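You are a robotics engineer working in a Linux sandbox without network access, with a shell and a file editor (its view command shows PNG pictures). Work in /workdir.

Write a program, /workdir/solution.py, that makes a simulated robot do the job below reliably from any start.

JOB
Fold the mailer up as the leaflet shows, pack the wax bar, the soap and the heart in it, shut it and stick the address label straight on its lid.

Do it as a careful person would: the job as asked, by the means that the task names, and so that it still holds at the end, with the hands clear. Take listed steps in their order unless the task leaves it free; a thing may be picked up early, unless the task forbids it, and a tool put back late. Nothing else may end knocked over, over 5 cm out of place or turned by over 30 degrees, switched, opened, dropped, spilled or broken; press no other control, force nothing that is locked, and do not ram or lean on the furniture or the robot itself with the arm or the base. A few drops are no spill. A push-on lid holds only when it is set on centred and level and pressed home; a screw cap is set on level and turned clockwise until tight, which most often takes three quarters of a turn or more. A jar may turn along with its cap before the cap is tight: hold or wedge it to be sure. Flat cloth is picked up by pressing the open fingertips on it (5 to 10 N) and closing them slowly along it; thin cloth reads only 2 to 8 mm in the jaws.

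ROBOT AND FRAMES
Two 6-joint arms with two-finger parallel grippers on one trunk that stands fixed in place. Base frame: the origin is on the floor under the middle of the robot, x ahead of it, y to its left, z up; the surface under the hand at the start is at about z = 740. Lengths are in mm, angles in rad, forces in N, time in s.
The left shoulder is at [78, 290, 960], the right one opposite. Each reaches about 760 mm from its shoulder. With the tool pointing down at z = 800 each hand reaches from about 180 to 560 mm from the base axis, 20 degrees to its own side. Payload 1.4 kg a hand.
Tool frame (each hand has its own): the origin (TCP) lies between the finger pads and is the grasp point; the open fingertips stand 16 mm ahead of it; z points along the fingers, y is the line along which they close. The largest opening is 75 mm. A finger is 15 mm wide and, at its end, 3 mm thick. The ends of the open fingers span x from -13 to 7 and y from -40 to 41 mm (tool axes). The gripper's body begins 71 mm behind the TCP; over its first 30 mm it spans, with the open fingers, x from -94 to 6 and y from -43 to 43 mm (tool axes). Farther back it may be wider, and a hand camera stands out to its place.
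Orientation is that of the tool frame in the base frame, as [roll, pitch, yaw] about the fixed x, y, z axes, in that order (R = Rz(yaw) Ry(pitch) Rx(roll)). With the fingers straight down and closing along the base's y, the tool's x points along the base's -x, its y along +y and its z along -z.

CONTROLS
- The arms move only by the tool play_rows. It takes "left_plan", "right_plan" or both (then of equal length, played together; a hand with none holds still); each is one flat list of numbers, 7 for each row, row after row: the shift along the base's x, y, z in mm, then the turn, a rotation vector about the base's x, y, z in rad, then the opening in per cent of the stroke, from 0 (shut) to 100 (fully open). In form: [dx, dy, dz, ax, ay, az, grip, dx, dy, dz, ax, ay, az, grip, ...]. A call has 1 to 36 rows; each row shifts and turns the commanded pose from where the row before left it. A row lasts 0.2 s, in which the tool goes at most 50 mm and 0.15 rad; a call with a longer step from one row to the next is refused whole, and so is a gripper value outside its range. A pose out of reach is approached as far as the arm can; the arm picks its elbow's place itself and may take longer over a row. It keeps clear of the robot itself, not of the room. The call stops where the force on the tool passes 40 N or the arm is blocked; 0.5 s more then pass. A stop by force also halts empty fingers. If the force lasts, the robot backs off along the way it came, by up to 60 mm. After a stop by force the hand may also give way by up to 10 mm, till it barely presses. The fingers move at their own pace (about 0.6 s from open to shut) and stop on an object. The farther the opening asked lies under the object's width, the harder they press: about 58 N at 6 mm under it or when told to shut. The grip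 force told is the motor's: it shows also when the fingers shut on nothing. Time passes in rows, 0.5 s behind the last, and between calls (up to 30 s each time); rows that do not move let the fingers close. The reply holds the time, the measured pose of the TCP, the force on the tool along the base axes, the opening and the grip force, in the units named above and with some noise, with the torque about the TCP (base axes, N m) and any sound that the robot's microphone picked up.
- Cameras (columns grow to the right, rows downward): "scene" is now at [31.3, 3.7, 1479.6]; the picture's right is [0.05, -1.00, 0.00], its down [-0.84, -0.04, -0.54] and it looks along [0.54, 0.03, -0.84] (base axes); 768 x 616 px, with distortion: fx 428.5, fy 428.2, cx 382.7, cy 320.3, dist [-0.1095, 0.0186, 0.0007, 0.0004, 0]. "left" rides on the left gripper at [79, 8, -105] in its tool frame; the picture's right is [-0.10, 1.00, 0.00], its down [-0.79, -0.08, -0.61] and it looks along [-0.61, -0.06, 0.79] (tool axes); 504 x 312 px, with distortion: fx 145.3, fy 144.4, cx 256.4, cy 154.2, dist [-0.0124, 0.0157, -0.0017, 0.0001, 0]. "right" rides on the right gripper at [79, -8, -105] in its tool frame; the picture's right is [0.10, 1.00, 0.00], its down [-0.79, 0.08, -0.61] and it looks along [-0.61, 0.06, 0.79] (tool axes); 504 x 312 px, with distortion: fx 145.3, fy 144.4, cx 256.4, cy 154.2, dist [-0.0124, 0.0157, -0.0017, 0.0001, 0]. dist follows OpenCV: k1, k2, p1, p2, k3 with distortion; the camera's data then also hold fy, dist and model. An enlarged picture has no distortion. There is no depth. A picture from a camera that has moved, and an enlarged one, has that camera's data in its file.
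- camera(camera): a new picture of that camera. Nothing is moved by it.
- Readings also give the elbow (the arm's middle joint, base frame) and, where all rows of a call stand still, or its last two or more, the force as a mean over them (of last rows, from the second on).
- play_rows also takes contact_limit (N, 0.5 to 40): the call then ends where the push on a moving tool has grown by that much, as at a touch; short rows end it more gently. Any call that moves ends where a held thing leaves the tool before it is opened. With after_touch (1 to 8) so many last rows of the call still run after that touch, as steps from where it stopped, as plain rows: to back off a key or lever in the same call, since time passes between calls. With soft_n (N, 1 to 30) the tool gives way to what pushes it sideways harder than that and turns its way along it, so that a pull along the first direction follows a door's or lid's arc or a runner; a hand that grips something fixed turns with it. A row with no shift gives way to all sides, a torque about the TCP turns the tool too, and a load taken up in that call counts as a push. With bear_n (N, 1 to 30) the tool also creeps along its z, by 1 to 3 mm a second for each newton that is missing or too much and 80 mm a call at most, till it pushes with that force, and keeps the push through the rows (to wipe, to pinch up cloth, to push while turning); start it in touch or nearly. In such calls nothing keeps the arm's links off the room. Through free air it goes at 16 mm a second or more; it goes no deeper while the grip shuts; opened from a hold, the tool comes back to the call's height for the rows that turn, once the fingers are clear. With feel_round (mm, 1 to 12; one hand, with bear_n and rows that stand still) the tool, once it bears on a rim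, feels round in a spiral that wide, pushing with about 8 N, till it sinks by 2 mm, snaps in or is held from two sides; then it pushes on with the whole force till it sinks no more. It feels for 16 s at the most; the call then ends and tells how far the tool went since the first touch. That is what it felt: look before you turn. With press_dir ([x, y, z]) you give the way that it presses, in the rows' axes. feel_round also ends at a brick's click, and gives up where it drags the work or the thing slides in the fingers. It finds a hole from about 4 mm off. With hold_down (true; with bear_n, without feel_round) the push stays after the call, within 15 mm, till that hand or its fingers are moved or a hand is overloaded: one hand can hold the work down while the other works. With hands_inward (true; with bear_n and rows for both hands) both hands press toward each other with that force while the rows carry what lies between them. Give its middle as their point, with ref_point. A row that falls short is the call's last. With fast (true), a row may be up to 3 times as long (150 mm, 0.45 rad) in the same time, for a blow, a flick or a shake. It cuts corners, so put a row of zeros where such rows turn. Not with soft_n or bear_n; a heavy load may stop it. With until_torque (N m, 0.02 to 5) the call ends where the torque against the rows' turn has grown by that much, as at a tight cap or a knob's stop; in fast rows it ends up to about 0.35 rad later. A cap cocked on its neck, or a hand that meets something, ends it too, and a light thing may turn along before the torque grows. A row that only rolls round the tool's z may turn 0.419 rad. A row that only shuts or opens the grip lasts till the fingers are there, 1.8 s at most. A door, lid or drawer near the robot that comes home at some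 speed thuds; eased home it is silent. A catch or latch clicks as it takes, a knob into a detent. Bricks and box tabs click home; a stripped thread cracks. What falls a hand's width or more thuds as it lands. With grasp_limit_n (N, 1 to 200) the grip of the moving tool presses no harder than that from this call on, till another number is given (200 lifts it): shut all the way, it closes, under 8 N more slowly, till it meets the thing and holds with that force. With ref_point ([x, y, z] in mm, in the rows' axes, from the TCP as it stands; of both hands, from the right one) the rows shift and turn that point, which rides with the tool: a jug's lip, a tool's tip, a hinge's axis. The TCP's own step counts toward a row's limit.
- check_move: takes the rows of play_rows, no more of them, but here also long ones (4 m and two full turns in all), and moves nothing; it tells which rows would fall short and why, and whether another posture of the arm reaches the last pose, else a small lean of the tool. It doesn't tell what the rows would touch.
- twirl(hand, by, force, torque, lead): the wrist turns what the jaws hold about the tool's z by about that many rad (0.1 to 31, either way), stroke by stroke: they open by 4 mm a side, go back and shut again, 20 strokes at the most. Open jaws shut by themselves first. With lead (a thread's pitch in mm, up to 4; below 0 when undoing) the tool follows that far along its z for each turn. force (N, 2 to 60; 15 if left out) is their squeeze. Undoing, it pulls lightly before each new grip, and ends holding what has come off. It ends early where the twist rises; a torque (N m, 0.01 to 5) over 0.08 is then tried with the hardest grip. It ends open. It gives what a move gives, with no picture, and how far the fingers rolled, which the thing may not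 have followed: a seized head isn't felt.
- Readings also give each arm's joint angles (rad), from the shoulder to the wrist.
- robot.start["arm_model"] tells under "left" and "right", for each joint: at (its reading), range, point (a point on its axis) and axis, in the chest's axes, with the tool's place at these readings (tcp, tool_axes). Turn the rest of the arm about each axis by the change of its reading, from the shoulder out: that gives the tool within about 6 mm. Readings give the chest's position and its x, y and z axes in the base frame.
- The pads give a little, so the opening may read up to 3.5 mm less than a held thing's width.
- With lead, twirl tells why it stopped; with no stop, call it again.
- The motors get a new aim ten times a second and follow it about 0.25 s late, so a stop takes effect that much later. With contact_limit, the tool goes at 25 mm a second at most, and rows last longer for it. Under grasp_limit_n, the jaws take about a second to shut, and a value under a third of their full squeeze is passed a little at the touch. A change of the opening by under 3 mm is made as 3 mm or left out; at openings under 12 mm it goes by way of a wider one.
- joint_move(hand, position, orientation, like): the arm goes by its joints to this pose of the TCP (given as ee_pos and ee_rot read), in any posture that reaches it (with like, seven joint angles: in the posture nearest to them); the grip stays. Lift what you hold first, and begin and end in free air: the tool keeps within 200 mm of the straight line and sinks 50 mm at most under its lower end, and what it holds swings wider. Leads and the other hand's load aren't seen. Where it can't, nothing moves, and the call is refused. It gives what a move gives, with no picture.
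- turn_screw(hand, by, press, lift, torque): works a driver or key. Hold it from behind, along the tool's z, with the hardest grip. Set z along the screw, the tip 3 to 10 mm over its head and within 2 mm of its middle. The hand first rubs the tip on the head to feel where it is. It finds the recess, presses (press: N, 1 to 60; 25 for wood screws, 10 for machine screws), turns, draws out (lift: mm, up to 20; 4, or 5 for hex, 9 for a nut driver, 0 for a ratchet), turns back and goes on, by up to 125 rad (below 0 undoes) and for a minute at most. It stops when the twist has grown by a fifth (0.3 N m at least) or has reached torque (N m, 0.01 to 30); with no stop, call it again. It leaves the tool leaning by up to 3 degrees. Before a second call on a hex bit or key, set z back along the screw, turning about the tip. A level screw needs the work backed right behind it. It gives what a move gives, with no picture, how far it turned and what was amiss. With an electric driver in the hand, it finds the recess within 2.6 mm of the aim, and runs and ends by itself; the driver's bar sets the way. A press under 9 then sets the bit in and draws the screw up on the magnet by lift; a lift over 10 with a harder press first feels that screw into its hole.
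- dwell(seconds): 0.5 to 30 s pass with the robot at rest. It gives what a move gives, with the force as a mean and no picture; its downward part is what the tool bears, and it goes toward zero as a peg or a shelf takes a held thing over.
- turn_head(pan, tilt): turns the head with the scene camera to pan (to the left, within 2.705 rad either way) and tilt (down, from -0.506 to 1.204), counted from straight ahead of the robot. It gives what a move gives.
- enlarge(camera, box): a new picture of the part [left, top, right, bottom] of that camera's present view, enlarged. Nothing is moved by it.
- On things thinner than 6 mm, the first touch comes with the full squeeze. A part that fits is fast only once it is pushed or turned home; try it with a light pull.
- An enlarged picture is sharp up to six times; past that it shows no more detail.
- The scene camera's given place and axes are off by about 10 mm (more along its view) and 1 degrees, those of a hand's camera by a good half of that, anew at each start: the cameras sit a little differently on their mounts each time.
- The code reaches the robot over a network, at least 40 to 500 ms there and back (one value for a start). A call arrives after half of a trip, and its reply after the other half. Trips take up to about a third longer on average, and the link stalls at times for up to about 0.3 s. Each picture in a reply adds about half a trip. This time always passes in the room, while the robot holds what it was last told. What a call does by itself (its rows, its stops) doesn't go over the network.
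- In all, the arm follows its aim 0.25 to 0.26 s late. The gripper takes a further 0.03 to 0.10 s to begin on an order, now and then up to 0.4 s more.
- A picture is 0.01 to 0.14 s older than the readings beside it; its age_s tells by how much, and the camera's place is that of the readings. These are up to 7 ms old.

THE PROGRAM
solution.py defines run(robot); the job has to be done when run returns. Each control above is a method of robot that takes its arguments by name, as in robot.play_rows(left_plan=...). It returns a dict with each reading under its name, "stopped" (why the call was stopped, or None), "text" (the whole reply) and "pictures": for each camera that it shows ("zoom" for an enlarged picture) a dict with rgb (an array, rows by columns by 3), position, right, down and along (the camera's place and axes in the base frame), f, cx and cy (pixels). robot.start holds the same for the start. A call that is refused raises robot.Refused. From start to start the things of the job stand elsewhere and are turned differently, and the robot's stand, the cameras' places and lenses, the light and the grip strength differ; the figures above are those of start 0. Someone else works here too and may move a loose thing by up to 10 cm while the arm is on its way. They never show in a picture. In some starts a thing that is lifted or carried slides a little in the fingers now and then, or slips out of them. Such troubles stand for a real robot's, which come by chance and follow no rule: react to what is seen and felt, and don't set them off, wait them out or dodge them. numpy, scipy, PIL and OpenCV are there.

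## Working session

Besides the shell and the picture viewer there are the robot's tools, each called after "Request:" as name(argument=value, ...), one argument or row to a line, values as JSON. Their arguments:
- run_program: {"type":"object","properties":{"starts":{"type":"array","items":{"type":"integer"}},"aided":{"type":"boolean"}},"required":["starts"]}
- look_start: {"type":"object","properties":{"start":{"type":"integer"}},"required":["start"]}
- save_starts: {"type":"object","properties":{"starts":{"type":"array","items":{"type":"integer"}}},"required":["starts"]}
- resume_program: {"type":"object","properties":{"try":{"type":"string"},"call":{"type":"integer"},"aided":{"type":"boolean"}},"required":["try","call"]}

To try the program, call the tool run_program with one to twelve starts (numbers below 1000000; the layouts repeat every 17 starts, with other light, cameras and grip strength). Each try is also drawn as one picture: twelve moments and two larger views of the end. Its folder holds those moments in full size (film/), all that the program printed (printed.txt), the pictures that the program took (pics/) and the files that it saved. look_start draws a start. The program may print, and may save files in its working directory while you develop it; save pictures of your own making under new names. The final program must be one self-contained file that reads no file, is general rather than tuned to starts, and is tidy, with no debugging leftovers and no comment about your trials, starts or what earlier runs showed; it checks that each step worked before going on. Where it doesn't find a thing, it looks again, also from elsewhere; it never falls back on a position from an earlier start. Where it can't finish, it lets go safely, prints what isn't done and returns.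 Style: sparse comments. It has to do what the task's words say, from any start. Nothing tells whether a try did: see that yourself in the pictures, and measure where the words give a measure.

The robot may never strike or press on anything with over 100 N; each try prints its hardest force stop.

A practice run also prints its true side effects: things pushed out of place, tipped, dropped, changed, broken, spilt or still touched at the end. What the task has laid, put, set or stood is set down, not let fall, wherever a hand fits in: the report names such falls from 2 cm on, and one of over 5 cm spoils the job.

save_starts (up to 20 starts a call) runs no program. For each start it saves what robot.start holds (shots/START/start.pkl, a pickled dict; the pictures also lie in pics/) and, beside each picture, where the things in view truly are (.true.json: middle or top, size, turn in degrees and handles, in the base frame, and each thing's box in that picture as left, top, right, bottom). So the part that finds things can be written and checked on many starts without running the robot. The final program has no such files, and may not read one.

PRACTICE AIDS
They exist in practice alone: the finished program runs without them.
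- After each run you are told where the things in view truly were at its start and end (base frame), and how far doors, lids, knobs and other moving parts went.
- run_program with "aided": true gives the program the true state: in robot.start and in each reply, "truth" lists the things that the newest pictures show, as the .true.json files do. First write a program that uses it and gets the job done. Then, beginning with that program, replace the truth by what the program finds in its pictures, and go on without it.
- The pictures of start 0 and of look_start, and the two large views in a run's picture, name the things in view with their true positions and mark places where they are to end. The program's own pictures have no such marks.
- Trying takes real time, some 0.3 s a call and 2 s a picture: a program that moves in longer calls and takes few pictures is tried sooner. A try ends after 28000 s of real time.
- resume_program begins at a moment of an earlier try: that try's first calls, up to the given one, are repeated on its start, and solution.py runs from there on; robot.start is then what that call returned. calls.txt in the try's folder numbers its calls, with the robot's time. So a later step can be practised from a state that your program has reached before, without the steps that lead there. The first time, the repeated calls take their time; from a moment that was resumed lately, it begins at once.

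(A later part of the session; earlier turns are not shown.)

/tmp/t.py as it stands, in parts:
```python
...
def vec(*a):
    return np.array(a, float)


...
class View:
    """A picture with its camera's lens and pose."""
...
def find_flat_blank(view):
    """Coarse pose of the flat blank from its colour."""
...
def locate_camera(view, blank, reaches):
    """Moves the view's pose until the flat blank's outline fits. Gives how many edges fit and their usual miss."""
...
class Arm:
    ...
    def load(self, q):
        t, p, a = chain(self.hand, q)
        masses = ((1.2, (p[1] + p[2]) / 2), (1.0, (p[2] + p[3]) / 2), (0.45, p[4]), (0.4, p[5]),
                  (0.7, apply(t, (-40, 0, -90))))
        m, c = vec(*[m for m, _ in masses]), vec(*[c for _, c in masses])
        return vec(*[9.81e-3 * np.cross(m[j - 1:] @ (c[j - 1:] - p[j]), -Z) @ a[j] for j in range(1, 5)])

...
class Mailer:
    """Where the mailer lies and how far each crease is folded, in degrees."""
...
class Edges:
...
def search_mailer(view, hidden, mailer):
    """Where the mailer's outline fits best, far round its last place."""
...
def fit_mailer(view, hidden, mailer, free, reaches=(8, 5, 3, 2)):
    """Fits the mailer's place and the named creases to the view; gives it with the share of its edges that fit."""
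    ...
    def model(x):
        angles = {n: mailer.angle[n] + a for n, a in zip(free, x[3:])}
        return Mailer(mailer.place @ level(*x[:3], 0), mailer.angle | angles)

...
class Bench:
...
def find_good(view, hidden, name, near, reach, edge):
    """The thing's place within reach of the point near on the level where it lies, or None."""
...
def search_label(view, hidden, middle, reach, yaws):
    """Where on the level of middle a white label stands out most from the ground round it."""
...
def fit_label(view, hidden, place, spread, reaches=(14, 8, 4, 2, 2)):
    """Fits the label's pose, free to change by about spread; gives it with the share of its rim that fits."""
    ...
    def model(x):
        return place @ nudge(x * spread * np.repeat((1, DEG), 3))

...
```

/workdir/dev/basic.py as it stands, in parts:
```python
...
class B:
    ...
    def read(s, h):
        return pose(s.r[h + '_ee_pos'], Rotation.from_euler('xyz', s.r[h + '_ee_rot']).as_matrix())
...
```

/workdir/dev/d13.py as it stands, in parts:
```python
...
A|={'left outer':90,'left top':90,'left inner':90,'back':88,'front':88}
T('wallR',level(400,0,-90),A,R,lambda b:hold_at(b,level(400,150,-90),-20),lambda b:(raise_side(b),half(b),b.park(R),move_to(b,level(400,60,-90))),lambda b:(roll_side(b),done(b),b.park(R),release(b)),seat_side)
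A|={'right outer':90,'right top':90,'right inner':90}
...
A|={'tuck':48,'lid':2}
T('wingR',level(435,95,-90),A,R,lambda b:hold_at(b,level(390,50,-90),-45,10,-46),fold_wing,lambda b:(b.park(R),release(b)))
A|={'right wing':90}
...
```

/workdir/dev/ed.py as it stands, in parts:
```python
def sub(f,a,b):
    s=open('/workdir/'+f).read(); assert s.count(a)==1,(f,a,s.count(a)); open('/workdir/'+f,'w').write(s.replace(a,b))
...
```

```bash
cd /workdir && cat dev/dry.py && cat dev/dev.py && cat dev/shadow.py && cat dev/lib.py && ls shots/0 shots/0/pics && ls
```

```text
exec(open('/workdir/dev/lib.py').read())
def log(*a): print(*a)
def show(*a): pass
def checkpoint(*a): pass
def S(b,tag,*a,**k): print('--',tag)
P=Q=S
REST={'front':79,'back':78,'front ear':98,'back ear':98,'wing':90,'tuck':80,'lid':0,'outer':51,'top':26,'inner':29}
class FakeRobot:
    def __getattr__(s,k): return lambda **kw: {'text':'','stopped':None}
class Dry(Rig):
    quiet=True
    def __init__(s):
        s.robot=FakeRobot(); s.arm={h:Arm(h) for h in HANDS}; s.way={h:Way(PARK[h],0) for h in HANDS}; s.ang={}; s.clicked=False; s.rel=None; s.worst={}
    def at(s,h): return s.way[h].t
    def width(s,h): return max(s.way[h].gap,2.5)
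    def force(s,h): return s.way[h].force
    def ask(s,*a,**k): pass
    def settle(s,*a,**k): pass
    def check(s,ways,ang,moving):
        m=s.b.mailer.bent(ang); poses=m.poses(); out={}
        sh={h:Shape(s.arm[h],w.t,w.gap) for h,w in ways.items()}; cmd={}
        for h,w in ways.items():
            q,_=s.arm[h].joints(w.t); cmd[h]=Shape(s.arm[h],s.arm[h].tip(q+s.arm[h].lever(q)@w.force/s.GAIN),w.gap) if w.force.any() else sh[h]
        for h,w in ways.items():
            k=h[0].upper()
            if not s.carrying:
              for n in PANELS:
                d=apply(poses[n],PANELS[n].dots); r=np.min([np.linalg.norm(d-apply(w.t,(0,j*w.gap/2,0)),axis=1) for j in (1,-1)],0); ok=(r>14)&(r<330)
                if ok.any(): out[k+':'+n]=(sh[h].distance(d[ok])-1.35-np.minimum(8,0.1*r[ok]-1)).min()
            if h in moving:
                bl=sh[h].balls()[:-7]
                out[k+' room']=min(sh[h].room,cmd[h].room+.08)*100-12; out[k+' table']=sh[h].off_table()-8; out[k+' trunk']=cmd[h].off_trunk()-12
                out[k+' feeder']=(np.maximum(bl[:,1]+270,bl[:,2]-820)-bl[:,3]).min()-8; out[k+' leaflet']=(680+0.2*(bl[:,2]-740)-bl[:,0]-bl[:,3]).min()-10
        out['apart']=min(sh[L].apart(sh[R]),cmd[L].apart(cmd[R]))-15
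        return out
    carrying=False
    def move(s,paths,step=30,joint=False,**kw):
        paths={h:p if isinstance(p,list) else [p] for h,p in paths.items() if p is not None}
        for i,(here,there) in enumerate(s.legs(paths)):
            a0=s.ang; a1=dict(a0)
            for p in paths.values(): a1|=getattr(p[min(i,len(p)-1)],'angles',{})
            worst={}
            for u in ((.25,.5,.75,1) if joint else (.5,1)):
                ways=dict(s.way)
                for h,w in there.items():
                    t=blend(here[h].t,w.t,u)
                    if joint: qa,qb=(s.arm[h].joints(x.t)[0] for x in (here[h],w)); t=s.arm[h].tip(qa+(qb-qa)*u)
                    ways[h]=Way(t,w.gap,w.force)
                for k,v in s.check(ways,{n:a0.get(n,s.b.mailer.angle[n])*(1-u)+a*u for n,a in a1.items()},there).items(): worst[k]=min(worst.get(k,99),v)
            s.ang=a1; s.way|=there
            bad=sorted((v,k) for k,v in worst.items() if v<0)
            for v,k in bad: s.worst[k]=min(s.worst.get(k,0),v)
            if s.quiet!=2 and (bad or not s.quiet):
                print(' '.join(f"{h[0].upper()}{np.round(apply(inv(s.b.mailer.place),w.t[:3,3])).astype(int)} q{np.round(np.degrees(s.arm[h].joints(w.t)[0])).astype(int)}" for h,w in there.items()),'J' if joint else '',', '.join(f'{k} {v:.0f}' for v,k in bad[:5]))
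        return True
    def travel(s,paths,**kw): return s.move(paths,joint=True)
class DryBench(Bench):
    def push(s,part,angles,*a,**k):
        w=super().push(part,angles,*a,**k); w.angles={s.name(n):v for n,v in angles.items()}; return w
    def fold(s,hand,ways,hold=0): s.rig.move({hand:ways}); return 0
    def look(s,*cr,**k):
        s.mailer=s.mailer.bent({s.name(n):REST[n.replace('left ','').replace('right ','')] for c in cr for n in c[0].split('+')}); s.rig.ang={}; return s.mailer.angle
    def carry(s,*a,**k):
        s.rig.carrying=True; r=super().carry(*a,**k); s.rig.carrying=False; return r
def bench(place,angles,edge=200,quiet=True):
    r=Dry(); r.quiet=quiet; r.b=DryBench(r,Mailer(place,angles),edge,600); return r.b

def summary(b,drop='^$'): return ', '.join(f'{k} {v:.0f}' for k,v in sorted(b.rig.worst.items(),key=lambda kv:kv[1]) if not re.search(drop,k))

import os, sys, time, pickle, traceback
np.set_printoptions(precision=1, suppress=True, linewidth=200)
LOG = open('log.txt', 'w')
def log(*a):
    print(*[round(float(v), 2) if isinstance(v, (float, np.floating)) else v for v in a], file=LOG, flush=True)

class Spy:
    def __init__(s, robot, n=0):
        s._r = robot; s.n = n; s.truth = robot.start.get('truth'); s.start = robot.start; s.Refused = robot.Refused; s.t = 0
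    def __getattr__(s, k):
        f = getattr(s._r, k)
        def g(**kw):
            s.n += 1
            r = f(**kw)
            if r.get('truth'): s.truth = r['truth']
            s.t = r.get('time_s', s.t)
            if r.get('stopped'): log('   STOP', s.n, r['stopped'][:150])
            if k != 'play_rows' and 'heard' in r['text']: log('   HEARD', s.n, k, [l for l in r['text'].split('\n') if 'heard' in l])
            if k == 'play_rows':
                for l in r['text'].split('\n'):
                    if not l.startswith(('time_s', 'left_', 'right_', 'chest', 'head pan', 'left joints', 'right joints', 'stopped', 'stops so far')): log('   TEXT', s.n, l[:170])
            return r
        return g

def _pack(o):
    if isinstance(o, Spy): return ('@robot',)
    if type(o) is globals().get(type(o).__name__) and type(o).__module__ == __name__ and hasattr(o, '__dict__'):
        return ('@obj', type(o).__name__, {k: _pack(v) for k, v in o.__dict__.items()})
    if isinstance(o, dict): return {k: _pack(v) for k, v in o.items() if k not in ('pictures',)}
    if isinstance(o, list): return [_pack(v) for v in o]
    return o
def _unpack(o, robot):
    if isinstance(o, tuple) and len(o) and isinstance(o[0], str) and o[0] == '@robot': return robot
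    if isinstance(o, tuple) and len(o) and isinstance(o[0], str) and o[0] == '@obj':
        x = object.__new__(globals()[o[1]]); x.__dict__.update({k: _unpack(v, robot) for k, v in o[2].items()}); return x
    if isinstance(o, dict): return {k: _unpack(v, robot) for k, v in o.items()}
    if isinstance(o, list): return [_unpack(v, robot) for v in o]
    return o
def checkpoint(name, state, spy):
    log('CHECKPOINT', name, 'call', spy.n, 't', spy.t, 'cpu', round(time.process_time()))
    pickle.dump((spy.n, _pack(state)), open(f'cp_{name}.pkl', 'wb'))
def restore(path, robot):
    n, st = pickle.load(open('/workdir/runs/' + path, 'rb')); spy = Spy(robot, n)
    return _unpack(st, spy), spy
_last = {}
def angles(spy):
    now = {t['name'].replace('mailer ', '').replace('left ', 'L').replace('right ', 'R').replace(' wall', '').replace(' ear', 'E').replace('wall ',''): round(t['now']) for t in spy.truth or [] if 'now' in t}
    now |= {'@': (*[round(c) for c in t['centre']], round(t['yaw']), t['tilt']) for t in spy.truth or [] if t['name'] == 'mailer'}
    out = ' '.join(f'{k}={v}' for k, v in now.items() if (v != _last.get(k) if k == '@' else abs(v - _last.get(k, 0)) > 1))
    _last.update({k: v for k, v in now.items() if k == '@' or abs(v - _last.get(k, 0)) > 1})
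    return [out]
def show(rig, tag, B=None, hands=HANDS):
    Bi = inv(B) if B is not None else np.eye(4)
    log(rig.robot.n, tag, *[f"{h[0].upper()}{apply(Bi, rig.tip(h))} e{Bi[:3,:3]@(rig.tip(h)-rig.way[h].t[:3,3])} f{Bi[:3,:3]@rig.force(h)} g{rig.width(h)}" for h in hands])
def brief(m):
    return f"[{m.place[0,3]:.1f} {m.place[1,3]:.1f} {yaw_of(m.place):.1f}] "+' '.join(f"{k.replace('left ','L').replace('right ','R').replace(' ear','E')}={v:.1f}" for k,v in m.angle.items() if abs(v)>0.05)
_k = [0]
def snap(rig, p, rad=200, tag=''):
    v = rig.close_up(np.asarray(p, float), rad); log(rig.robot.n, '  snap', _k[0], tag, *angles(rig.robot)); cv2.imwrite(f's{_k[0]:02d}.jpg', v.rgb[..., ::-1]); _k[0] += 1
    return v
def hsnap(rig, h, box=None):
    v = rig.hand_view(h, box); log(rig.robot.n, '  hsnap', _k[0], *angles(rig.robot)); cv2.imwrite(f's{_k[0]:02d}.jpg', v.rgb[..., ::-1]); _k[0] += 1
    return v
def overlay(view, m, hidden=None):
    im = view.rgb.copy()
    e = Edges(view, m, PANELS, np.zeros((view.h, view.w), np.float32) if hidden is None else hidden)
    if hidden is not None: im[hidden > .5] //= 2
    for p, ev in zip(e.uv, e.evidence()): cv2.circle(im, tuple(np.int32(p * 8)), 12, (255, 255, 0) if ev > .5 else (255, 0, 255), -1, cv2.LINE_AA, 3)
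    return im
def keep(im):
    cv2.imwrite(f's{_k[0]:02d}.jpg', im[..., ::-1]); _k[0] += 1
def S(b, tag, p=(0, 20, 50), rad=230):
    show(b.rig, tag, b.mailer.place); snap(b.rig, apply(b.mailer.place, p), rad)
def recentre(b):
    rig=b.rig; d=np.append(np.mean([a.x[6:8] for a in rig.arm.values()],0),0)
    for h,a in rig.arm.items(): a.x[6:9]-=d; rig.way[h]=Way(shifted(rig.way[h].t,-d),rig.way[h].gap,rig.way[h].force)
    rig.scene.pose=shifted(rig.scene.pose,-d); rig.scene_fix=inv(rig.scene.given)@rig.scene.pose; b.mailer.place=shifted(b.mailer.place,-d)
def P(b,tag):
    out=[]
    for p in ((0,70,50),(0,-62,40),(95*b.side,0,60)): b.rig.close_up(apply(b.mailer.place,p),25); out+=angles(b.rig.robot)
    show(b.rig,tag+' '+' '.join(out),b.mailer.place)
DEEP=False
def Q(b,tag,p=None,hands=None):
    b.rig.close_up(apply(b.mailer.place,(92*b.side,0,50) if p is None else p),25)
    show(b.rig,tag+' '+angles(b.rig.robot)[0],b.mailer.place,hands or [b.worker])
def resync(b):
    rig=b.rig; rig.reply=rig.robot.start; rig.clicked=False
    for h in HANDS:
        t=rig.sent[h]; off=np.linalg.norm(rig.reading(h)[:3,3]-t[:3,3])
        rig.ask('joint_move',hand=h,position=[float(v) for v in t[:3,3]],orientation=[float(v) for v in Rotation.from_matrix(t[:3,:3]).as_euler('xyz')])
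        log('resync',h,off,np.linalg.norm(rig.reading(h)[:3,3]-t[:3,3]))
    b.look()
def LS(b,place,tag,hand=True):
    snap(b.rig,b.rig.tip(R)+(20,0,0),110); show(b.rig,tag+' '+str([(t['centre'],t['yaw'],t['tilt'],t['foot_top_z']) for t in b.rig.robot.truth or [] if t['name']=='address label']),place,[R])
    if hand: hsnap(b.rig,R,[150,90,360,220])
def parked(b):
    rig=b.rig; rig.reply=rig.robot.start
    for h in HANDS: rig.rest(h,0)
    resync(b)
SHUT={'lid':91,'tuck':88,'back':90,'front':90,'left wing':89,'right wing':89}
def drive(robot, cp=None, first=0, last=13, prep=None):
    if cp: 
        (b,),robot=restore(cp,robot); b.tries=0
        if prep: prep(b)
        else: resync(b)
    else:
        pass
        robot=Spy(robot); b=survey(Rig(robot)); checkpoint('survey',[b],robot)
    for i,(name,*step) in list(enumerate(STEPS))[first:last+1]:
        try:
            log('====',i,name); carry_out(b,*step); checkpoint(str(i),[b],robot)
        except Exception as e:
            log('FAILED',traceback.format_exc()[-700:])
            break
def V(b,tag,pic=True):
    if pic: snap(b.rig,apply(b.mailer.place,(0,0,110)),150); hsnap(b.rig,b.worker,[130,40,380,195])
    else: b.rig.close_up(apply(b.mailer.place,(0,-40,110)),60)
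    show(b.rig,tag+' '+angles(b.rig.robot)[0],b.mailer.place,[b.worker])

EXTRA=[0]; _low={}
def low_room(rig,h,t):
    q,room=rig.arm[h].joints(t)
    if room<0.06 and room<_low.get((rig.robot.n,h),1)-0.03: _low[rig.robot.n,h]=room; log('  LOWROOM',rig.robot.n+1,h,room,np.degrees(q).round())
def snap(rig,p,rad=200,tag=''): pass
def hsnap(rig,h,box=None): pass
def Q(b,tag,p=None,hands=None): show(b.rig,tag,b.mailer.place,hands or [b.worker])
def V(b,tag,pic=True): Q(b,tag)
def LS(b,place,tag,hand=True): show(b.rig,tag,place,[R])
def run(robot): drive(robot)
import time,sys,os,pickle,json,glob
os.chdir('/workdir')
_files=[l.strip() for l in open('dev/order.txt') if l.strip()]
exec(compile(''.join(open(f).read() for f in _files),'<src>','exec'),globals())
np.set_printoptions(precision=1, suppress=True, linewidth=200)
def load_pic(path):
    d=json.load(open(path.replace('.png','.json'))); d['rgb']=cv2.imread(path)[...,::-1]; return d
def truth_of(s):
    out={}
    for g in glob.glob(f'shots/{s}/pics/*.true.json'):
        d=json.load(open(g)); out|={t['name']:t for t in (d if isinstance(d,list) else d['things'])}
    return out
shots/0:
pics
start.pkl

shots/0/pics:
000_left.json
000_left.png
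000_left.true.json
000_right.json
000_right.png
000_right.true.json
000_scene.json
000_scene.png
000_scene.true.json
__pycache__
dev
pics
runs
shots
solution.py
src
start0
```

```bash
cd /workdir && python3 - <<'E'
import ast,difflib
a=ast.unparse(ast.parse(open('/tmp/t_old.py').read())).split('\n')
b=ast.unparse(ast.parse(open('/tmp/t.py').read())).split('\n')
d=list(difflib.unified_diff(a,b,lineterm='',n=0))
print(len(d))
print('\n'.join(l[:230] for l in d if not l.startswith('@@')))
E
```

```text
417
--- 
+++ 
-def along_polygon(poly, spacing, margin=2.0, closed=True):
+def along_polygon(poly, spacing, margin=2.0):
-    for a, b in zip(poly, np.roll(poly, -1, 0) if closed else poly[1:]):
+    for a, b in zip(poly, np.roll(poly, -1, 0)):
-def find_flat_blank(views, outline):
-    """Coarse pose of the flat blank from its colour, with the share of it that fits."""
+def stencil(outline, yaw, cell, k, shift=0.0):
+    """The turned and shifted outline, filled in on a grid that reaches k cells to each side."""
+    corners = (outline @ turn(Z, yaw)[:2, :2].T + shift) / cell + k
+    return np.float32(cv2.fillPoly(np.zeros((2 * k + 1,) * 2, np.uint8), [np.int32(corners[:, ::-1] * 16)], 1, shift=4))
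+
+def find_flat_blank(view):
+    """Coarse pose of the flat blank from its colour."""
-    vote = np.zeros(xs.shape, np.float32)
-    for v in views:
-        vote += v.sample(v.teal.astype(np.float32) - v.wood, v.project(grid))
-    vote = np.clip(vote, -1, 1)
+    vote = view.sample(view.teal.astype(np.float32) - view.wood, view.project(grid))
-        shape = np.zeros((2 * k + 1, 2 * k + 1), np.uint8)
-        p = outline @ turn(Z, yaw)[:2, :2].T / cell + k
-        cv2.fillPoly(shape, [np.int32(p[:, ::-1] * 16)], 1, shift=4)
-        score = cv2.matchTemplate(vote, shape.astype(np.float32), cv2.TM_CCORR) / shape.sum()
+        shape = stencil(OUTLINE, yaw, cell, k)
+        score = cv2.matchTemplate(vote, shape, cv2.TM_CCORR) / shape.sum()
-    return (level(*best[1:]), best[0])
+    return level(*best[1:])
-def outline_points(outline, spacing=5.0):
-    p, t = along_polygon(outline, spacing)
-    return (np.column_stack([p, np.full(len(p), CARD)]), np.column_stack([t[:, 1], -t[:, 0], np.zeros(len(p))]))
-
-def locate_camera(view, blank, outline, reaches=(25, 18, 12, 8, 5, 3, 2)):
-    """Moves the view's pose until the flat blank's outline fits; gives the edges that were used."""
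-    points, outward = outline_points(outline)
-    points, outward = (apply(blank, points), outward @ blank[:3, :3].T)
+def locate_camera(view, blank, reaches):
+    """Moves the view's pose until the flat blank's outline fits. Gives how many edges fit and their usual miss."""
+    rim, along = (np.pad(p, ((0, 0), (0, 1))) for p in along_polygon(OUTLINE, 5.0))
+    points, outward = (apply(blank, rim + CARD * Z), np.cross(along, Z) @ blank[:3, :3].T)
-            return None
+            return (0, math.inf)
-    good = np.flatnonzero(ok)[np.abs(fit.fun[:-6]) < 1.0]
-    return (good, uv[good], normal[good], float(np.median(np.abs(fit.fun[:-6]))))
-
-def locate_flat(view, blank, outline, reaches=(20, 12, 6, 3, 3)):
-    points, outward = outline_points(outline)
-    for reach in reaches:
-        uv, normal, ok = find_edges(view, apply(blank, points), outward @ blank[:3, :3].T, reach)
-        if ok.sum() < 20:
-            return None
-
-        def error(x):
-            return ((view.project(apply(blank @ level(*x, 0), points[ok])) - uv[ok]) * normal[ok]).sum(1)
-        blank = blank @ level(*optimize.least_squares(error, np.zeros(3), loss='cauchy', f_scale=reach / 5, max_nfev=15).x, 0)
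-    return blank
+    misses = np.abs(fit.fun[:-6])
+    return ((misses < 1).sum(), np.median(misses))
+    def nearest(self, t):
+        return np.clip(self.joints(t)[0], Q_MIN + 0.02, Q_MAX - 0.02)
+
-            for q, load, seen, _ in self.shots:
+            for q, load, seen in self.shots:
+    def toward(self, other, s):
+        return Way(blend(self.t, other.t, s), self.gap * (1 - s) + other.gap * s, self.force * (1 - s) + other.force * s)
+
+    STRIDE = vec(0.09, 0.1, 0.1, 0.12, 0.12, 0.13)
-                rows.append({h: Way(blend(here[h].t, b.t, s), here[h].gap * (1 - s) + b.gap * s, here[h].force * (1 - s) + b.force * s) for h, b in there.items()})
+                rows.append({h: here[h].toward(b, s) for h, b in there.items()})
-            ends = {h: [np.clip(self.arm[h].joints(w[h].t)[0], Q_MIN + 0.02, Q_MAX - 0.02) for w in (here, there)] for h in here}
-            n = math.ceil(max((np.abs((b - a) / (0.09, 0.1, 0.1, 0.12, 0.12, 0.13)).max() for a, b in ends.values())) + 1e-06)
+            ends = {h: [self.arm[h].nearest(w[h].t) for w in (here, there)] for h in here}
+            n = math.ceil(max((np.abs((b - a) / self.STRIDE).max() for a, b in ends.values())) + 1e-06)
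-                return self.play(rows[numbers[min(int(at[1]), len(numbers)) - 1] + 1:] or rows[-1:], len(rows) == 1, **options)
+                done = numbers[min(int(at[1]), len(numbers)) - 1] + 1
+                return self.play(rows[done:] or rows[-1:], len(rows) == 1, **options)
-    def settle(self, hand, target, within=1.0, axes=np.eye(3), tries=3):
-        """Shifts the aim until the fingertips are at the target along the given axes."""
+    def settle(self, hand, target, within=1.0, tries=3):
+        """Shifts the aim until the fingertips are at the target."""
-            miss = (target - self.tip(hand)) @ axes.T @ axes
+            miss = target - self.tip(hand)
-            self.ask('joint_move', hand=hand, position=aim[:3, 3].tolist(), orientation=Rotation.from_matrix(aim[:3, :3]).as_euler('xyz').tolist())
+            orientation = Rotation.from_matrix(aim[:3, :3]).as_euler('xyz')
+            self.ask('joint_move', hand=hand, position=aim[:3, 3].tolist(), orientation=orientation.tolist())
-    def distance(self, points, fingers=True):
+    def distance(self, points):
-        if fingers:
-            v[:, 1] = np.abs(v[:, 1]) - self.gap / 2
-            d += [(v @ h[:, :3].T + h[:, 3]).max(1) for h in FINGER_HULLS]
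+        v[:, 1] = np.abs(v[:, 1]) - self.gap / 2
+        d += [(v @ h[:, :3].T + h[:, 3]).max(1) for h in FINGER_HULLS]
-def scan_crease(view, hidden, mailer, names, angles, unsure=()):
+def scan_crease(view, hidden, mailer, names, angles, unsure):
-    return mailer.bent(dict.fromkeys(names, float(max(np.arange(angles[0], angles[1] + 1, min(2, 180 / lever)), key=score))))
-
-def search_mailer(view, hidden, mailer, reach=112):
+    best = max(np.arange(angles[0], angles[1] + 1, min(2, 180 / lever)), key=score)
+    return mailer.bent(dict.fromkeys(names, float(best)))
+
+def search_mailer(view, hidden, mailer):
-    shifts = np.mgrid[-reach:reach + 1:7, -reach:reach + 1:7, :1].reshape(3, -1).T
+    shifts = np.mgrid[-112:113:7, -112:113:7, :1].reshape(3, -1).T
-        best = max(best, (score.max(), Mailer(shifted(turned.place, shifts[score.argmax()]), mailer.angle)), key=lambda b: b[0])
+        if score.max() > best[0]:
+            best = (score.max(), Mailer(shifted(turned.place, shifts[score.argmax()]), mailer.angle))
-def fit_mailer(views, mailer, free, reaches=(8, 5, 3, 2), stay=1.0):
-    """Fits the mailer's place and the named creases to the views; gives it with the share of its edges that fit."""
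-    start, x = (mailer, np.zeros(3 + len(free)))
+def fit_mailer(view, hidden, mailer, free, reaches=(8, 5, 3, 2)):
+    """Fits the mailer's place and the named creases to the view; gives it with the share of its edges that fit."""
+    x = np.zeros(3 + len(free))
-        return Mailer(start.place @ level(*x[:3], 0), start.angle | {n: start.angle[n] + a for n, a in zip(free, x[3:])})
+        angles = {n: mailer.angle[n] + a for n, a in zip(free, x[3:])}
+        return Mailer(mailer.place @ level(*x[:3], 0), mailer.angle | angles)
-        edges = [Edges(v, model(x), PANELS, hidden) for v, hidden in views]
-        found = np.concatenate([e.snap(reach) for e in edges])
+        edges = Edges(view, model(x), PANELS, hidden)
+        found = edges.snap(reach)
-            poses = model(x).poses()
-            return np.concatenate([e.miss(poses) for e in edges]) * found
+            return edges.miss(model(x).poses()) * found
-        prior, dx = (np.diag(np.concatenate([np.full(3, 0.02 * stay), np.full(len(free), 0.05)])), 0 * x)
+        prior, dx = (np.diag([0.02] * 3 + [0.05] * len(free)), 0 * x)
+SURVEY = ((-20, 40, 190, 0, 25, 0), (-90, 110, 130, 40, 0, 30), (-110, 40, 120, 10, 10, -70), (40, 110, 120, 30, 15, -110), (90, 0, 120, -20, 35, -40), (-20, -90, 120, 15, 20, 10), (-100, -30, 110, 0, 0, 50), (0, 90, 110, 25, 30,
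-    s, out = (SIDE[hand], [])
-    for dx, dy, z, lean_x, lean_y, spin in ((-20, 40, 190, 0, 25, 0), (-90, 110, 130, 40, 0, 30), (-110, 40, 120, 10, 10, -70), (40, 110, 120, 30, 15, -110), (90, 0, 120, -20, 35, -40), (-20, -90, 120, 15, 20, 10), (-100, -30, 11
-        r = turn(X, -lean_x * s) @ turn(Y, -lean_y) @ turn(Z, spin * s) @ DOWN
-        out.append(pose(middle + vec(dx, dy * s, z), r))
-    return out
+    s = SIDE[hand]
+    for dx, dy, z, lean_x, lean_y, spin in SURVEY:
+        yield pose(middle + vec(dx, dy * s, z), turn(X, -lean_x * s) @ turn(Y, -lean_y) @ turn(Z, spin * s) @ DOWN)
-            view.pose = blank @ inv(find_flat_blank([view], OUTLINE)[0]) @ view.pose
-        found = locate_camera(view, blank, OUTLINE, (25, 18, 12, 8, 5, 3, 2)[2 * (len(arm.shots) > 2):])
-        if found is None or len(found[0]) < 70 or found[3] > 0.22:
+            view.pose = blank @ inv(find_flat_blank(view)) @ view.pose
+        fitting, miss = locate_camera(view, blank, (25, 18, 12, 8, 5, 3, 2)[2 * (len(arm.shots) > 2):])
+        if fitting < 70 or miss > 0.22:
-        arm.shots.append((q, arm.load(q), view.pose, len(found[0])))
+        arm.shots.append((q, arm.load(q), view.pose))
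-
-def between(a, b, s, pivot=(0, 48, 0)):
+MIDDLE = pose((0, 48, 0))
+FOLLOW = 0.7
+
+def between(a, b, s):
-    return blend(a @ pose(pivot), b @ pose(pivot), s) @ inv(pose(pivot))
-FOLLOW = 0.7
+    return blend(a @ MIDDLE, b @ MIDDLE, s) @ inv(MIDDLE)
-def stroke(rig, mailer, goal, points, press=4.0):
+def stroke(rig, mailer, goal, points):
-    rig.move(paths([ways(0, 8), ways(0), ways(0, down=press)] + [ways(s, 0, press, 0.5 * press) for s in np.linspace(0, 1, 7)]), 16)
-    let_up(rig, HANDS, 90)
-
-def let_up(rig, hands, height):
-    """Takes the push off where the hands have got to, and lifts them."""
-    for h in hands:
+    rig.move(paths([ways(0, 8), ways(0), ways(0, down=4)] + [ways(s, 0, 4, 2) for s in np.linspace(0, 1, 7)]), 16)
+    for h in HANDS:
-    rig.move({h: [rig.at(h), shifted(rig.at(h), 10 * Z), shifted(rig.at(h), height * Z)] for h in hands})
+    rig.move({h: [shifted(rig.at(h), up * Z) for up in (0, 10, 90)] for h in HANDS})
-            centred = np.linalg.norm(apply(mailer.place, (0, 48, 0)) - middle) < 35
-            aim = pose(middle, (goal if centred else mailer.place)[:3, :3]) @ pose((0, -48, 0))
+            centred = np.linalg.norm((mailer.place @ MIDDLE)[:3, 3] - middle) < 35
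+            aim = pose(middle, (goal if centred else mailer.place)[:3, :3]) @ inv(MIDDLE)
-    place, share = find_flat_blank([rig.scene_view()], OUTLINE)
+    place = find_flat_blank(rig.scene_view())
-    return fit_mailer([(view, arm_mask(view, shapes_now(rig)))], Mailer(place), [], (20, 12, 6, 3, 2))[0]
+    return fit_mailer(view, arm_mask(view, shapes_now(rig)), Mailer(place), [], (20, 12, 6, 3, 2))[0]
-    return np.linalg.norm(mailer.place[:3, 3] - place[:3, 3]) < within and abs(wrap(yaw_of(mailer.place) - yaw_of(place))) < within / 2
+    off, turned = (np.linalg.norm(mailer.place[:3, 3] - place[:3, 3]), wrap(yaw_of(mailer.place) - yaw_of(place)))
+    return off < within and abs(turned) < within / 2
+def postures(path):
+    for a, b in zip(path, path[1:]):
+        yield from (a + (b - a) * s for s in np.linspace(1, 0, int(np.abs(b - a).max() * 10) + 2)[:-1])
+
-    """The mailer as last seen, and the hands' ways told in its coordinates. With side -1, left and right are swapped."""
+    """The mailer as last seen, and the hands' ways in its coordinates. With side -1, left and right are swapped."""
-    def on(self, part, p, angles=None):
+    def on(self, part, p, angles):
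-        t = Mailer(np.eye(4), self.mailer.angle | {self.name(n): a for n, a in (angles or {}).items()}).poses()[self.name(part)]
+        bent = self.mailer.angle | {self.name(n): a for n, a in angles.items()}
+        t = Mailer(np.eye(4), bent).poses()[self.name(part)]
-        """Pushes along the ways, adding force across the tool where the fingertips are pushed aside, and holds the last."""
+        """Pushes along the ways, harder where the fingertips are pushed aside, and holds the last."""
-        """Takes the hand, with a load of that radius, through free air to the way, round the mailer, the other arm and what stands about."""
+        """Takes the hand, with a load of that radius, to the way, round the mailer, the other arm and the props."""
-            stands = np.minimum(np.maximum(balls[:, 1] - balls[:, 3] + 260, low - 80), self.edge + 500 - balls[:, 0] - balls[:, 3])
+            feeder = np.maximum(balls[:, 1] - balls[:, 3] + 260, low - 80)
+            leaflet = self.edge + 500 - balls[:, 0] - balls[:, 3]
-            return vec(near, shape.apart(other) - 10, shape.off_trunk(), low.min() - 15, stands.min())
-        start, end = (np.clip(arm.joints(t)[0], Q_MIN + 0.02, Q_MAX - 0.02) for t in (rig.way[hand].t, way.t))
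+            return vec(near, shape.apart(other) - 10, shape.off_trunk(), low.min() - 15, min(feeder.min(), leaflet.min()))
+        start, end = (arm.nearest(rig.way[hand].t), arm.nearest(way.t))
-            path = [start, *np.clip(vias, Q_MIN + (0.1, 0.1, 0.5, 0.1, 0.3, 0.1), Q_MAX - (0.1, 0.1, 0.1, 0.15, 0.3, 0.1)), end] if i else [start, end]
-            worst = 0.0
-            for q in (a + (b - a) * s for a, b in zip(path, path[1:]) for s in np.linspace(1, 0, int(np.abs(b - a).max() * 10) + 2)[:-1]):
+            vias = np.clip(vias, Q_MIN + (0.1, 0.1, 0.5, 0.1, 0.3, 0.1), Q_MAX - (0.1, 0.1, 0.1, 0.15, 0.3, 0.1))
+            path, worst = ([start, *vias, end] if i else [start, end], 0.0)
+            for q in postures(path):
-        expect(not self.rig.reply['stopped'] and np.linalg.norm(self.rig.tip(hand) - way.t[:3, 3]) < 25, 'an arm was held up on its way')
+        there = np.linalg.norm(self.rig.tip(hand) - way.t[:3, 3]) < 25
+        expect(there and (not self.rig.reply['stopped']), 'an arm was held up on its way')
-            mailer = fit_mailer([(view, hidden)], mailer, [], (14, 8))[0]
+            mailer = fit_mailer(view, hidden, mailer, [], (14, 8))[0]
-            return fit_mailer([(view, hidden)], mailer, sum(groups, []))
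+            return fit_mailer(view, hidden, mailer, sum(groups, []))
-        """Slides the mailer, held in the hand, to another place and tilts it there. Gives the hand's pose without the tilt."""
+        """Slides the held mailer to another place and tilts it there. Gives the hand's pose without the tilt."""
-    rig.move({L: [roll(edge, -5, (0, -3, -0.5)), lifted(0.5, 5), lifted(1.5, 20), lifted(2.5, 56), lifted(4, 62, 275, 1)]}, 4)
+    rolling = [roll(edge, -5, (0, -3, -0.5)), lifted(0.5, 5), lifted(1.5, 20), lifted(2.5, 56), lifted(4, 62, 275, 1)]
+    rig.move({L: rolling}, 4)
-        expect(any((get_under_lid(b, *how) for how in ((1, 3.5), (2, 5), (0, 4.5)))), "the finger doesn't get under the lid")
+        under = any((get_under_lid(b, *how) for how in ((1, 3.5), (2, 5), (0, 4.5))))
+        expect(under, "the finger doesn't get under the lid")
-    rig.move({L: [at(a) for a in (140, 130, 115, 100, 85)] + [b.way((-30, 120, 50), (-10, 55, 180)), b.way((-30, 200, 120), (-10, 45, 180))]}, 14)
+    away = [b.way((-30, 120, 50), (-10, 55, 180)), b.way((-30, 200, 120), (-10, 45, 180))]
+    rig.move({L: [at(a) for a in (140, 130, 115, 100, 85)] + away}, 14)
+EARS = {'front ear': ((137, -92, -2), {0: (35, -18, -6), 40: (41, -22, -12), 80: (52, -7, -11), 120: (46, 5, -10), 160: (36, 10, -10)}), 'back ear': ((140, 85, -2), {30: (55, 5, -70), 60: (60, -6, -68), 75: (57, -16, -45), 90: (5
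-    ears = {'front ear': ((137, -92, -2), {0: (35, -18, -6), 40: (41, -22, -12), 80: (52, -7, -11), 120: (46, 5, -10), 160: (36, 10, -10)}), 'back ear': ((140, 85, -2), {30: (55, 5, -70), 60: (60, -6, -68), 75: (57, -16, -45), 90
-    for ear, (p, leans) in ears.items():
+    for ear, (p, leans) in EARS.items():
-    """The inner finger on the side flap, with the outer wall at one angle and the inner wall turned on from it by another."""
+    """The inner finger on the side flap, with the outer wall at an angle and the inner wall turned over from it."""
-    return b.push('inner', {'outer': outer, 'top': top, 'inner': over - top}, (208, -35, -1.5), (lean, curve(total, {60: 0, 120: -10}), -90), force, gap=gap, off=(0, gap / 2, 0))
+    angles, tilt = ({'outer': outer, 'top': top, 'inner': over - top}, curve(total, {60: 0, 120: -10}))
+    return b.push('inner', angles, (208, -35, -1.5), (lean, tilt, -90), force, gap=gap, off=(0, gap / 2, 0))
-    rig.move({b.holder: shifted(pose(held[:3, 3], turn(b.mailer.place[:3, 1], -6 * b.side) @ held[:3, :3]), 22 * Z)}, 10)
+    rig.move({b.holder: pose(held[:3, 3] + 22 * Z, turn(b.mailer.place[:3, 1], -6 * b.side) @ held[:3, :3])}, 10)
-    b.fold(hand, [side_way(b, a, 10, 1.5) for a in range(10, 91, 16)] + [side_way(b, 90, a, 3) for a in range(25, 101, 15)], 2)
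+    rising = [side_way(b, a, 10, 1.5) for a in range(10, 91, 16)]
+    b.fold(hand, rising + [side_way(b, 90, a, 3) for a in range(25, 101, 15)], 2)
-    """Holds the outer wall shut with one finger, rolls the inner wall over with the other and squeezes the two together."""
+    """Holds the outer wall up with one finger, rolls the inner wall over with the other and squeezes the two."""
-    def astride(gap, z, lean=0, force=(-0.5, 0, 0)):
-        return b.way((98.5 + (62 - z) * max(-lean, 0) * DEG - max(gap, 9) / 2, -35, z), (lean, -12, -90), force, gap)
+    def astride(gap, z, lean=0):
+        return b.way((98.5 + (62 - z) * max(-lean, 0) * DEG - max(gap, 9) / 2, -35, z), (lean, -12, -90), (-0.5, 0, 0), gap)
-    before = pose(apply(about(b.mailer.crease(b.name('outer')), b.mailer.angle[b.name('outer')] - 95), first.t[:3, 3]), first.t[:3, :3])
+    leaning = about(b.mailer.crease(b.name('outer')), b.mailer.angle[b.name('outer')] - 95)
+    before = pose(apply(leaning, first.t[:3, 3]), first.t[:3, :3])
-        closing = [astride(22, 13, -9), astride(12, 13.5, -5), astride(0, 14, -1)] + [astride(0, 14, 2)] * 2 + [astride(0, 14)] * 3
-        rig.move({hand: closing}, 2)
+        closing = [astride(22, 13, -9), astride(12, 13.5, -5), astride(0, 14, -1)]
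+        rig.move({hand: closing + [astride(0, 14, 2)] * 2 + [astride(0, 14)] * 3}, 2)
-def fold_wing(b, most=158):
+def fold_wing(b, most):
-        return b.push('wing', {'wing': angle}, (133, 180, -2), (57, curve(angle, {-25: 8, 0: 12, 30: 10, 120: -20, 155: -38}), 0), force)
+        tilt = curve(angle, {-25: 8, 0: 12, 30: 10, 120: -20, 155: -38})
+        return b.push('wing', {'wing': angle}, (133, 180, -2), (57, tilt, 0), force)
-    """Wedges the corner of lid and tuck between the fingers and leads it down until the tuck is behind the front wall."""
+    """Wedges the corner of lid and tuck between the fingers and leads it down, the tuck behind the front wall."""
-            return [b.on(part, (10, 236.9 + d, 0), {'lid': lid, 'tuck': angle})[0] for part, d in (('lid', -26), ('tuck', 42))]
+            angles = {'lid': lid, 'tuck': angle}
+            return (b.on('lid', (10, 210.9, 0), angles)[0], b.on('tuck', (10, 278.9, 0), angles)[0])
-        way = b.way(tips(tuck)[1] + gap / 2 * unit(span), (33, 0, 0), across * normal + along * np.cross(X, normal), gap)
-        way.t = pose(way.t[:3, 3], turn(b.mailer.place[:3, 0], math.degrees(math.atan2(span[2], span[1]))) @ way.t[:3, :3])
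+        force, slope = (across * normal + along * np.cross(X, normal), math.degrees(math.atan2(span[2], span[1])))
+        way = b.way(tips(tuck)[1] + gap / 2 * unit(span), (33, 0, 0), force, gap)
+        way.t = pose(way.t[:3, 3], turn(b.mailer.place[:3, 0], slope) @ way.t[:3, :3])
-    """Presses the lid home with the rear finger while the front one swings over the front wall. Tells whether it went down."""
+    """Presses the lid with the rear finger while the front one clears the front wall. Tells whether it went home."""
-        return b.push('lid', {'lid': lid, 'tuck': 100}, (10, 205, 0), (22, -25, 0), force, gap=gap, off=(0, -gap / 2, 0))
+        return b.push('lid', {'lid': lid}, (10, 205, 0), (22, -25, 0), force, gap=gap, off=(0, -gap / 2, 0))
+PACK_LEAN = 36
-    """Masks of each thing's colour, of its paper band and of the bare table, told apart by how they differ from the table."""
+    """Masks of each thing's colour, of its paper band and of the bare table, all measured against the table."""
-        shape = np.zeros((2 * k + 1,) * 2, np.uint8)
-        for z in np.linspace(-0.45, 0.45, 4) * THICK:
-            outline = GOODS[name] @ turn(Z, yaw)[:2, :2].T + z * ray[:2] / ray[2]
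-            cv2.fillPoly(shape, [np.int32((outline / cell + k)[:, ::-1] * 16)], 1, shift=4)
-        score = cv2.matchTemplate(seen, np.float32(shape), cv2.TM_CCORR)
+        slices = [stencil(GOODS[name], yaw, cell, k, z * THICK * ray[:2] / ray[2]) for z in np.linspace(-0.45, 0.45, 4)]
+        score = cv2.matchTemplate(seen, np.max(slices, 0), cv2.TM_CCORR)
-    """The ways in which the left hand can take the thing, the best first: its grip in the thing's frame, width, lean and tilt."""
+    """The ways for the left hand to take the thing, the best first: grip in the thing's frame, width, lean, tilt."""
-    """Sweeps the flat of the fingers across above the height of a lying thing, which lays it down if it stands on its edge."""
+    """Sweeps the flat of the fingers over the height of a lying thing, which lays it down if it stands on edge."""
+SPOTS = ((560, 0), (565, 92), (470, 0), (370, 0), (270, 0), (635, 48), (232, 92))
-    spots = [vec(x, min(b.left_edge - 36, 458) - y, TABLE) for x, y in ((560, 0), (565, 92), (470, 0), (370, 0), (270, 0), (635, 48), (232, 92))]
+    spots = [vec(x, min(b.left_edge - 36, 458) - y, TABLE) for x, y in SPOTS]
-    for way, spot, swing in itertools.product(grasps(b, name, place, others, (-25, -10, 5, 15, 25, 35, 45)), spots, (0, -20, 20, -40, 40, -80, 80)):
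+    ways = grasps(b, name, place, others, (-25, -10, 5, 15, 25, 35, 45))
+    for way, spot, swing in itertools.product(ways, spots, (0, -20, 20, -40, 40, -80, 80)):
-        there = grasp_pose(goal, *way[2:])
-        if not in_the_way(name, shifted(goal @ inv(way[0]), -5 * Y)) and min(leeway(b, there), leeway(b, grasp_pose(goal, PACK_LEAN))) > 4:
+        there, clear = (grasp_pose(goal, *way[2:]), not in_the_way(name, shifted(goal @ inv(way[0]), -5 * Y)))
+        if clear and min(leeway(b, there), leeway(b, grasp_pose(goal, PACK_LEAN))) > 4:
-PACK_LEAN = 36
-def in_mailer(b, x, up=0.0, back=0.0, y=4):
+def in_mailer(b, x, up, back=0.0, y=4):
-    """Parts two packed things with the backs of the jaws. The hand errs the way that it did when it set them down."""
+    """Parts two packed things with the backs of the jaws, aiming off against the way that they landed off."""
-    rig.move({L: [Way(in_mailer(b, x + (middle - x) * min(2 * s, 1), -1), gap * s) for s in np.linspace(0.1, 1, 10)] + [Way()] * 3})
+    opening = [Way(in_mailer(b, x + (middle - x) * min(2 * s, 1), -1), gap * s) for s in np.linspace(0.1, 1, 10)]
+    rig.move({L: opening + [Way()] * 3})
-        inner, outer = (cv2.fillPoly(np.zeros((2 * k + 1,) * 2, np.uint8), [np.int32((p @ turn(Z, yaw)[:2, :2].T / cell + k)[:, ::-1] * 16)], 1, shift=4) for p in (LABEL, LABEL + 12 * np.sign(LABEL)))
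+        inner, outer = (stencil(LABEL, yaw, cell, k), stencil(LABEL + 12 * np.sign(LABEL), yaw, cell, k))
-        score = cv2.matchTemplate(white.astype(np.float32), np.float32(inner / inner.sum() - outer / outer.sum()), cv2.TM_CCORR)
+        score = cv2.matchTemplate(white, inner / inner.sum() - outer / outer.sum(), cv2.TM_CCORR)
-    """Fits the label's pose, free to change by about spread (mm and degrees); gives it with the share of its rim that fits."""
+    """Fits the label's pose, free to change by about spread; gives it with the share of its rim that fits."""
-        line = ndimage.gaussian_filter1d(view.sample(white, uv[:, None] + s[None, :, None] * normal[:, None]), 2, axis=1)
+        line = ndimage.gaussian_filter1d(view.sample(white, uv[:, None] + s[:, None] * normal[:, None]), 2, axis=1)
-    rig.move({R: [Way(shifted(low, 12 * s * Z), 34 * (1 - s)) for s in (0.2, 0.4, 0.6, 0.8, 1, 1, 1)]}, grasp_limit_n=GRIP)
+    closing = [Way(shifted(low, 12 * s * Z), 34 * (1 - s)) for s in (0.2, 0.4, 0.6, 0.8, 1, 1, 1)]
+    rig.move({R: closing}, grasp_limit_n=GRIP)
-        blank = find_flat_blank([rig.scene_view()], OUTLINE)[0]
+        blank = find_flat_blank(rig.scene_view())
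-        if locate_camera(view, blank, OUTLINE, (30, 20, 12, 8, 5, 3, 3)) is None:
+        if not locate_camera(view, blank, (30, 20, 12, 8, 5, 3, 3))[0]:
-def move_to(b, place, press=8):
+def move_to(b, place, press):
-        except (Failed, b.rig.robot.Refused) as failure:
+        except Exception as failure:
-    except (Failed, robot.Refused) as failure:
+    except Exception as failure:
```

```bash
cd /workdir && grep -n -B3 -A4 '"wing", "lid"' src/model.py; cat > dev/v50.py <<'E'
import importlib.util,pickle,numpy as np,cv2,glob,json,time
def mod(p,n):
    s=importlib.util.spec_from_file_location(n,p); m=importlib.util.module_from_spec(s); s.loader.exec_module(m); return m
O,N=mod('/tmp/t_old.py','o'),mod('/tmp/t.py','n')
for s in (0,3,7,11):
    st=pickle.load(open(f'/workdir/shots/{s}/start.pkl','rb')); pic=st['pictures']['scene']
    vo,vn=O.View(pic),N.View(pic); hid=np.zeros((vo.h,vo.w),np.float32)
    bo=O.find_flat_blank([vo],O.OUTLINE)[0]; bn=N.find_flat_blank(vn); print(s,'blank',np.abs(bo-bn).max(),end=' ')
    mo=O.fit_mailer([(vo,hid)],O.Mailer(bo),['lid'],(20,12,6,3,2)); mn=N.fit_mailer(vn,hid,N.Mailer(bn),['lid'],(20,12,6,3,2)); print('fit',np.abs(mo[0].place-mn[0].place).max(),mo[1],mn[1],end=' ')
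    print('search',np.abs(O.search_mailer(vo,hid,mo[0]).place-N.search_mailer(vn,hid,mn[0]).place).max(),end=' ')
    for n in O.GOODS:
        a,b=O.find_good(vo,hid,n,O.vec(480,290,740),310,170),N.find_good(vn,hid,n,O.vec(480,290,740),310,170)
        print(n,None if a is None and b is None else np.abs(a-b).max(),end=' ')
    a,b=[M.search_label(v,hid,O.vec(450,-420,816.5),230,range(-180,0,4)) for M,v in((O,vo),(N,vn))]; print('label',np.abs(a-b).max(),end=' ')
    a,b=[M.fit_label(v,hid,a,O.vec(10,10,0,0,0,10)) for M,v in((O,vo),(N,vn))]; print(np.abs(a[0]-b[0]).max(),a[1],b[1],end=' ')
    a=O.locate_camera(vo,bo,O.OUTLINE,(30,20,12,8,5,3,3)); b=N.locate_camera(vn,bn,(30,20,12,8,5,3,3)); print('cam',len(a[0]),a[3],b,np.abs(vo.pose-vn.pose).max())
E
python3 dev/v50.py
```

```text
38-    for hand in HANDS:
39-        s = -SIDE[hand]
40-        for name, parent, x, y, corners in (
41:                ("front ear", "front", 94.8, -91, ear * (1, -1)), ("back ear", "back", 94.8, 91, ear), ("wing", "lid", 87.05, 192, wing),
42-                ("outer", "floor", 98.25, 0, [(98.25, -60.1), (161.3, -60.1), (161.3, 60.1), (98.25, 60.1)]),
43-                ("top", hand + " outer", 161.3, 0, [(161.3, -56), (168.1, -55.7), (168.1, 55.7), (161.3, 56)]),
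44-                ("inner", hand + " top", 168.1, 0, [(168.1, -55.7), (229, -53), (229, 53), (168.1, 55.7)])):
45-            panels[hand + " " + name] = Panel(parent, (s * x, y), (s, 0), vec(*corners) * (s, 1))
0 blank 0.0 fit 0.0 0.8384879725085911 0.8384879725085911 search 0.0 wax bar 0.0 soap 0.0 heart 0.0 label 0.0 0.0 0.9928571428571429 0.9928571428571429 cam 251 0.0894263367500219 (np.int64(251), np.float64(0.0894263367500219)) 0.0
3 blank 0.0 fit 0.0 0.7226415094339622 0.7226415094339622 search 0.0 wax bar 0.0 soap 0.0 heart None label 0.0 0.0 0.6071428571428571 0.6071428571428571 cam 184 0.08518051769314439 (np.int64(184), np.float64(0.08518051769314439)) 0.0
7 blank 0.0 fit 0.0 0.806949806949807 0.806949806949807 search 0.0 wax bar 0.0 soap 0.0 heart 0.0 label 0.0 0.0 1.0 1.0 cam 219 0.09449052977432175 (np.int64(219), np.float64(0.09449052977432175)) 0.0
11 blank 0.0 fit 0.0 0.7199281867145422 0.7199281867145422 search 0.0 wax bar 0.0 soap 0.0 heart None label 0.0 0.0 1.0 1.0 cam 185 0.08119844386243642 (np.int64(185), np.float64(0.08119844386243642)) 0.0
```

```bash
cd /workdir && sed -i 's/,fold_wing,/,lambda b:fold_wing(b,158),/; s/move_to(b,level(400,60,-90))/move_to(b,level(400,60,-90),10)/' dev/d13.py && (time python3 dev/d13.py > /tmp/new_dry.txt 2>&1); sed 's#^exec(open(.*dry.py.*#exec(open("/workdir/dev/dry.py").read().replace("exec(open(\\x27/workdir/dev/lib.py\\x27).read())","exec(open(\\x27/workdir/dev/lib.py\\x27).read().replace(\\x27l.strip() for l\\x27,\\x27l.strip().replace(\\"src/\\",\\"dev/src_087/\\") for l\\x27))"))#' dev/d13.py > /tmp/d13_old.py; python3 /tmp/d13_old.py > /tmp/old_dry.txt 2>&1; diff /tmp/old_dry.txt /tmp/new_dry.txt && echo same; wc /tmp/*_dry.txt; cut -c1-200 /tmp/new_dry.txt | tail -15
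```

```text
36c36
< pack 9 : L:tuck -11
---
> pack 9 : L:tuck -18
  36  295 1365 /tmp/new_dry.txt
  36  295 1365 /tmp/old_dry.txt
  72  590 2730 total
wingR 1 : L:front -4, R:right wing -4, R:tuck -3
wingR 2 : L:front -4
wingL 0 : R:front -4
wingL 1 : R:front -4, L:left wing -4, L:tuck -3
wingL 2 : R:front -4
pack 0 : 
pack 1 : 
pack 2 : 
pack 3 : 
pack 4 : L:right wing -4
pack 5 : L:left wing -3
pack 6 : 
pack 7 : L:right wing -2
pack 8 : L:tuck -18, L:lid -6
pack 9 : L:tuck -18
real	0m29.845s
user	0m29.979s
sys	0m0.052s
```

```bash
cd /workdir && python3 - <<'E'
exec(open('dev/ed.py').read())
sub('src/model.py','''("back ear", "back", 94.8, 91, ear), ("wing", "lid", 87.05, 192, wing),''','''("back ear", "back", 94.8, 91, ear),
                ("wing", "lid", 87.05, 192, wing),''')
E
python3 dev/tidy.py /tmp/t.py; dev/b.sh dev/shadow.py; cat dev/m.sh
```

```text
undefined set()
2194 lines; 0 over 120; 0 over 130; 0 over 140
#!/bin/bash
# compact logs of the last n runs (or given dirs); optional grep pattern in $G
cd /workdir; if [[ $1 =~ ^[0-9]{1,2}$ ]]; then ds=$(ls -d runs/* | tail -$1); else ds=$(ls -d runs/$1*); fi
for d in $ds; do echo "## $d"; sed -E "s/ [LR]?(front|back|frontE|backE|outer|top|inner)=(89|90)(\.[0-9])?\b//g; s/'//g; s/np.float64//g; s/array//g; s/  +/ /g" $d/log.txt | grep -E "${G:-.}" | cut -c1-${W:-170}; done
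```

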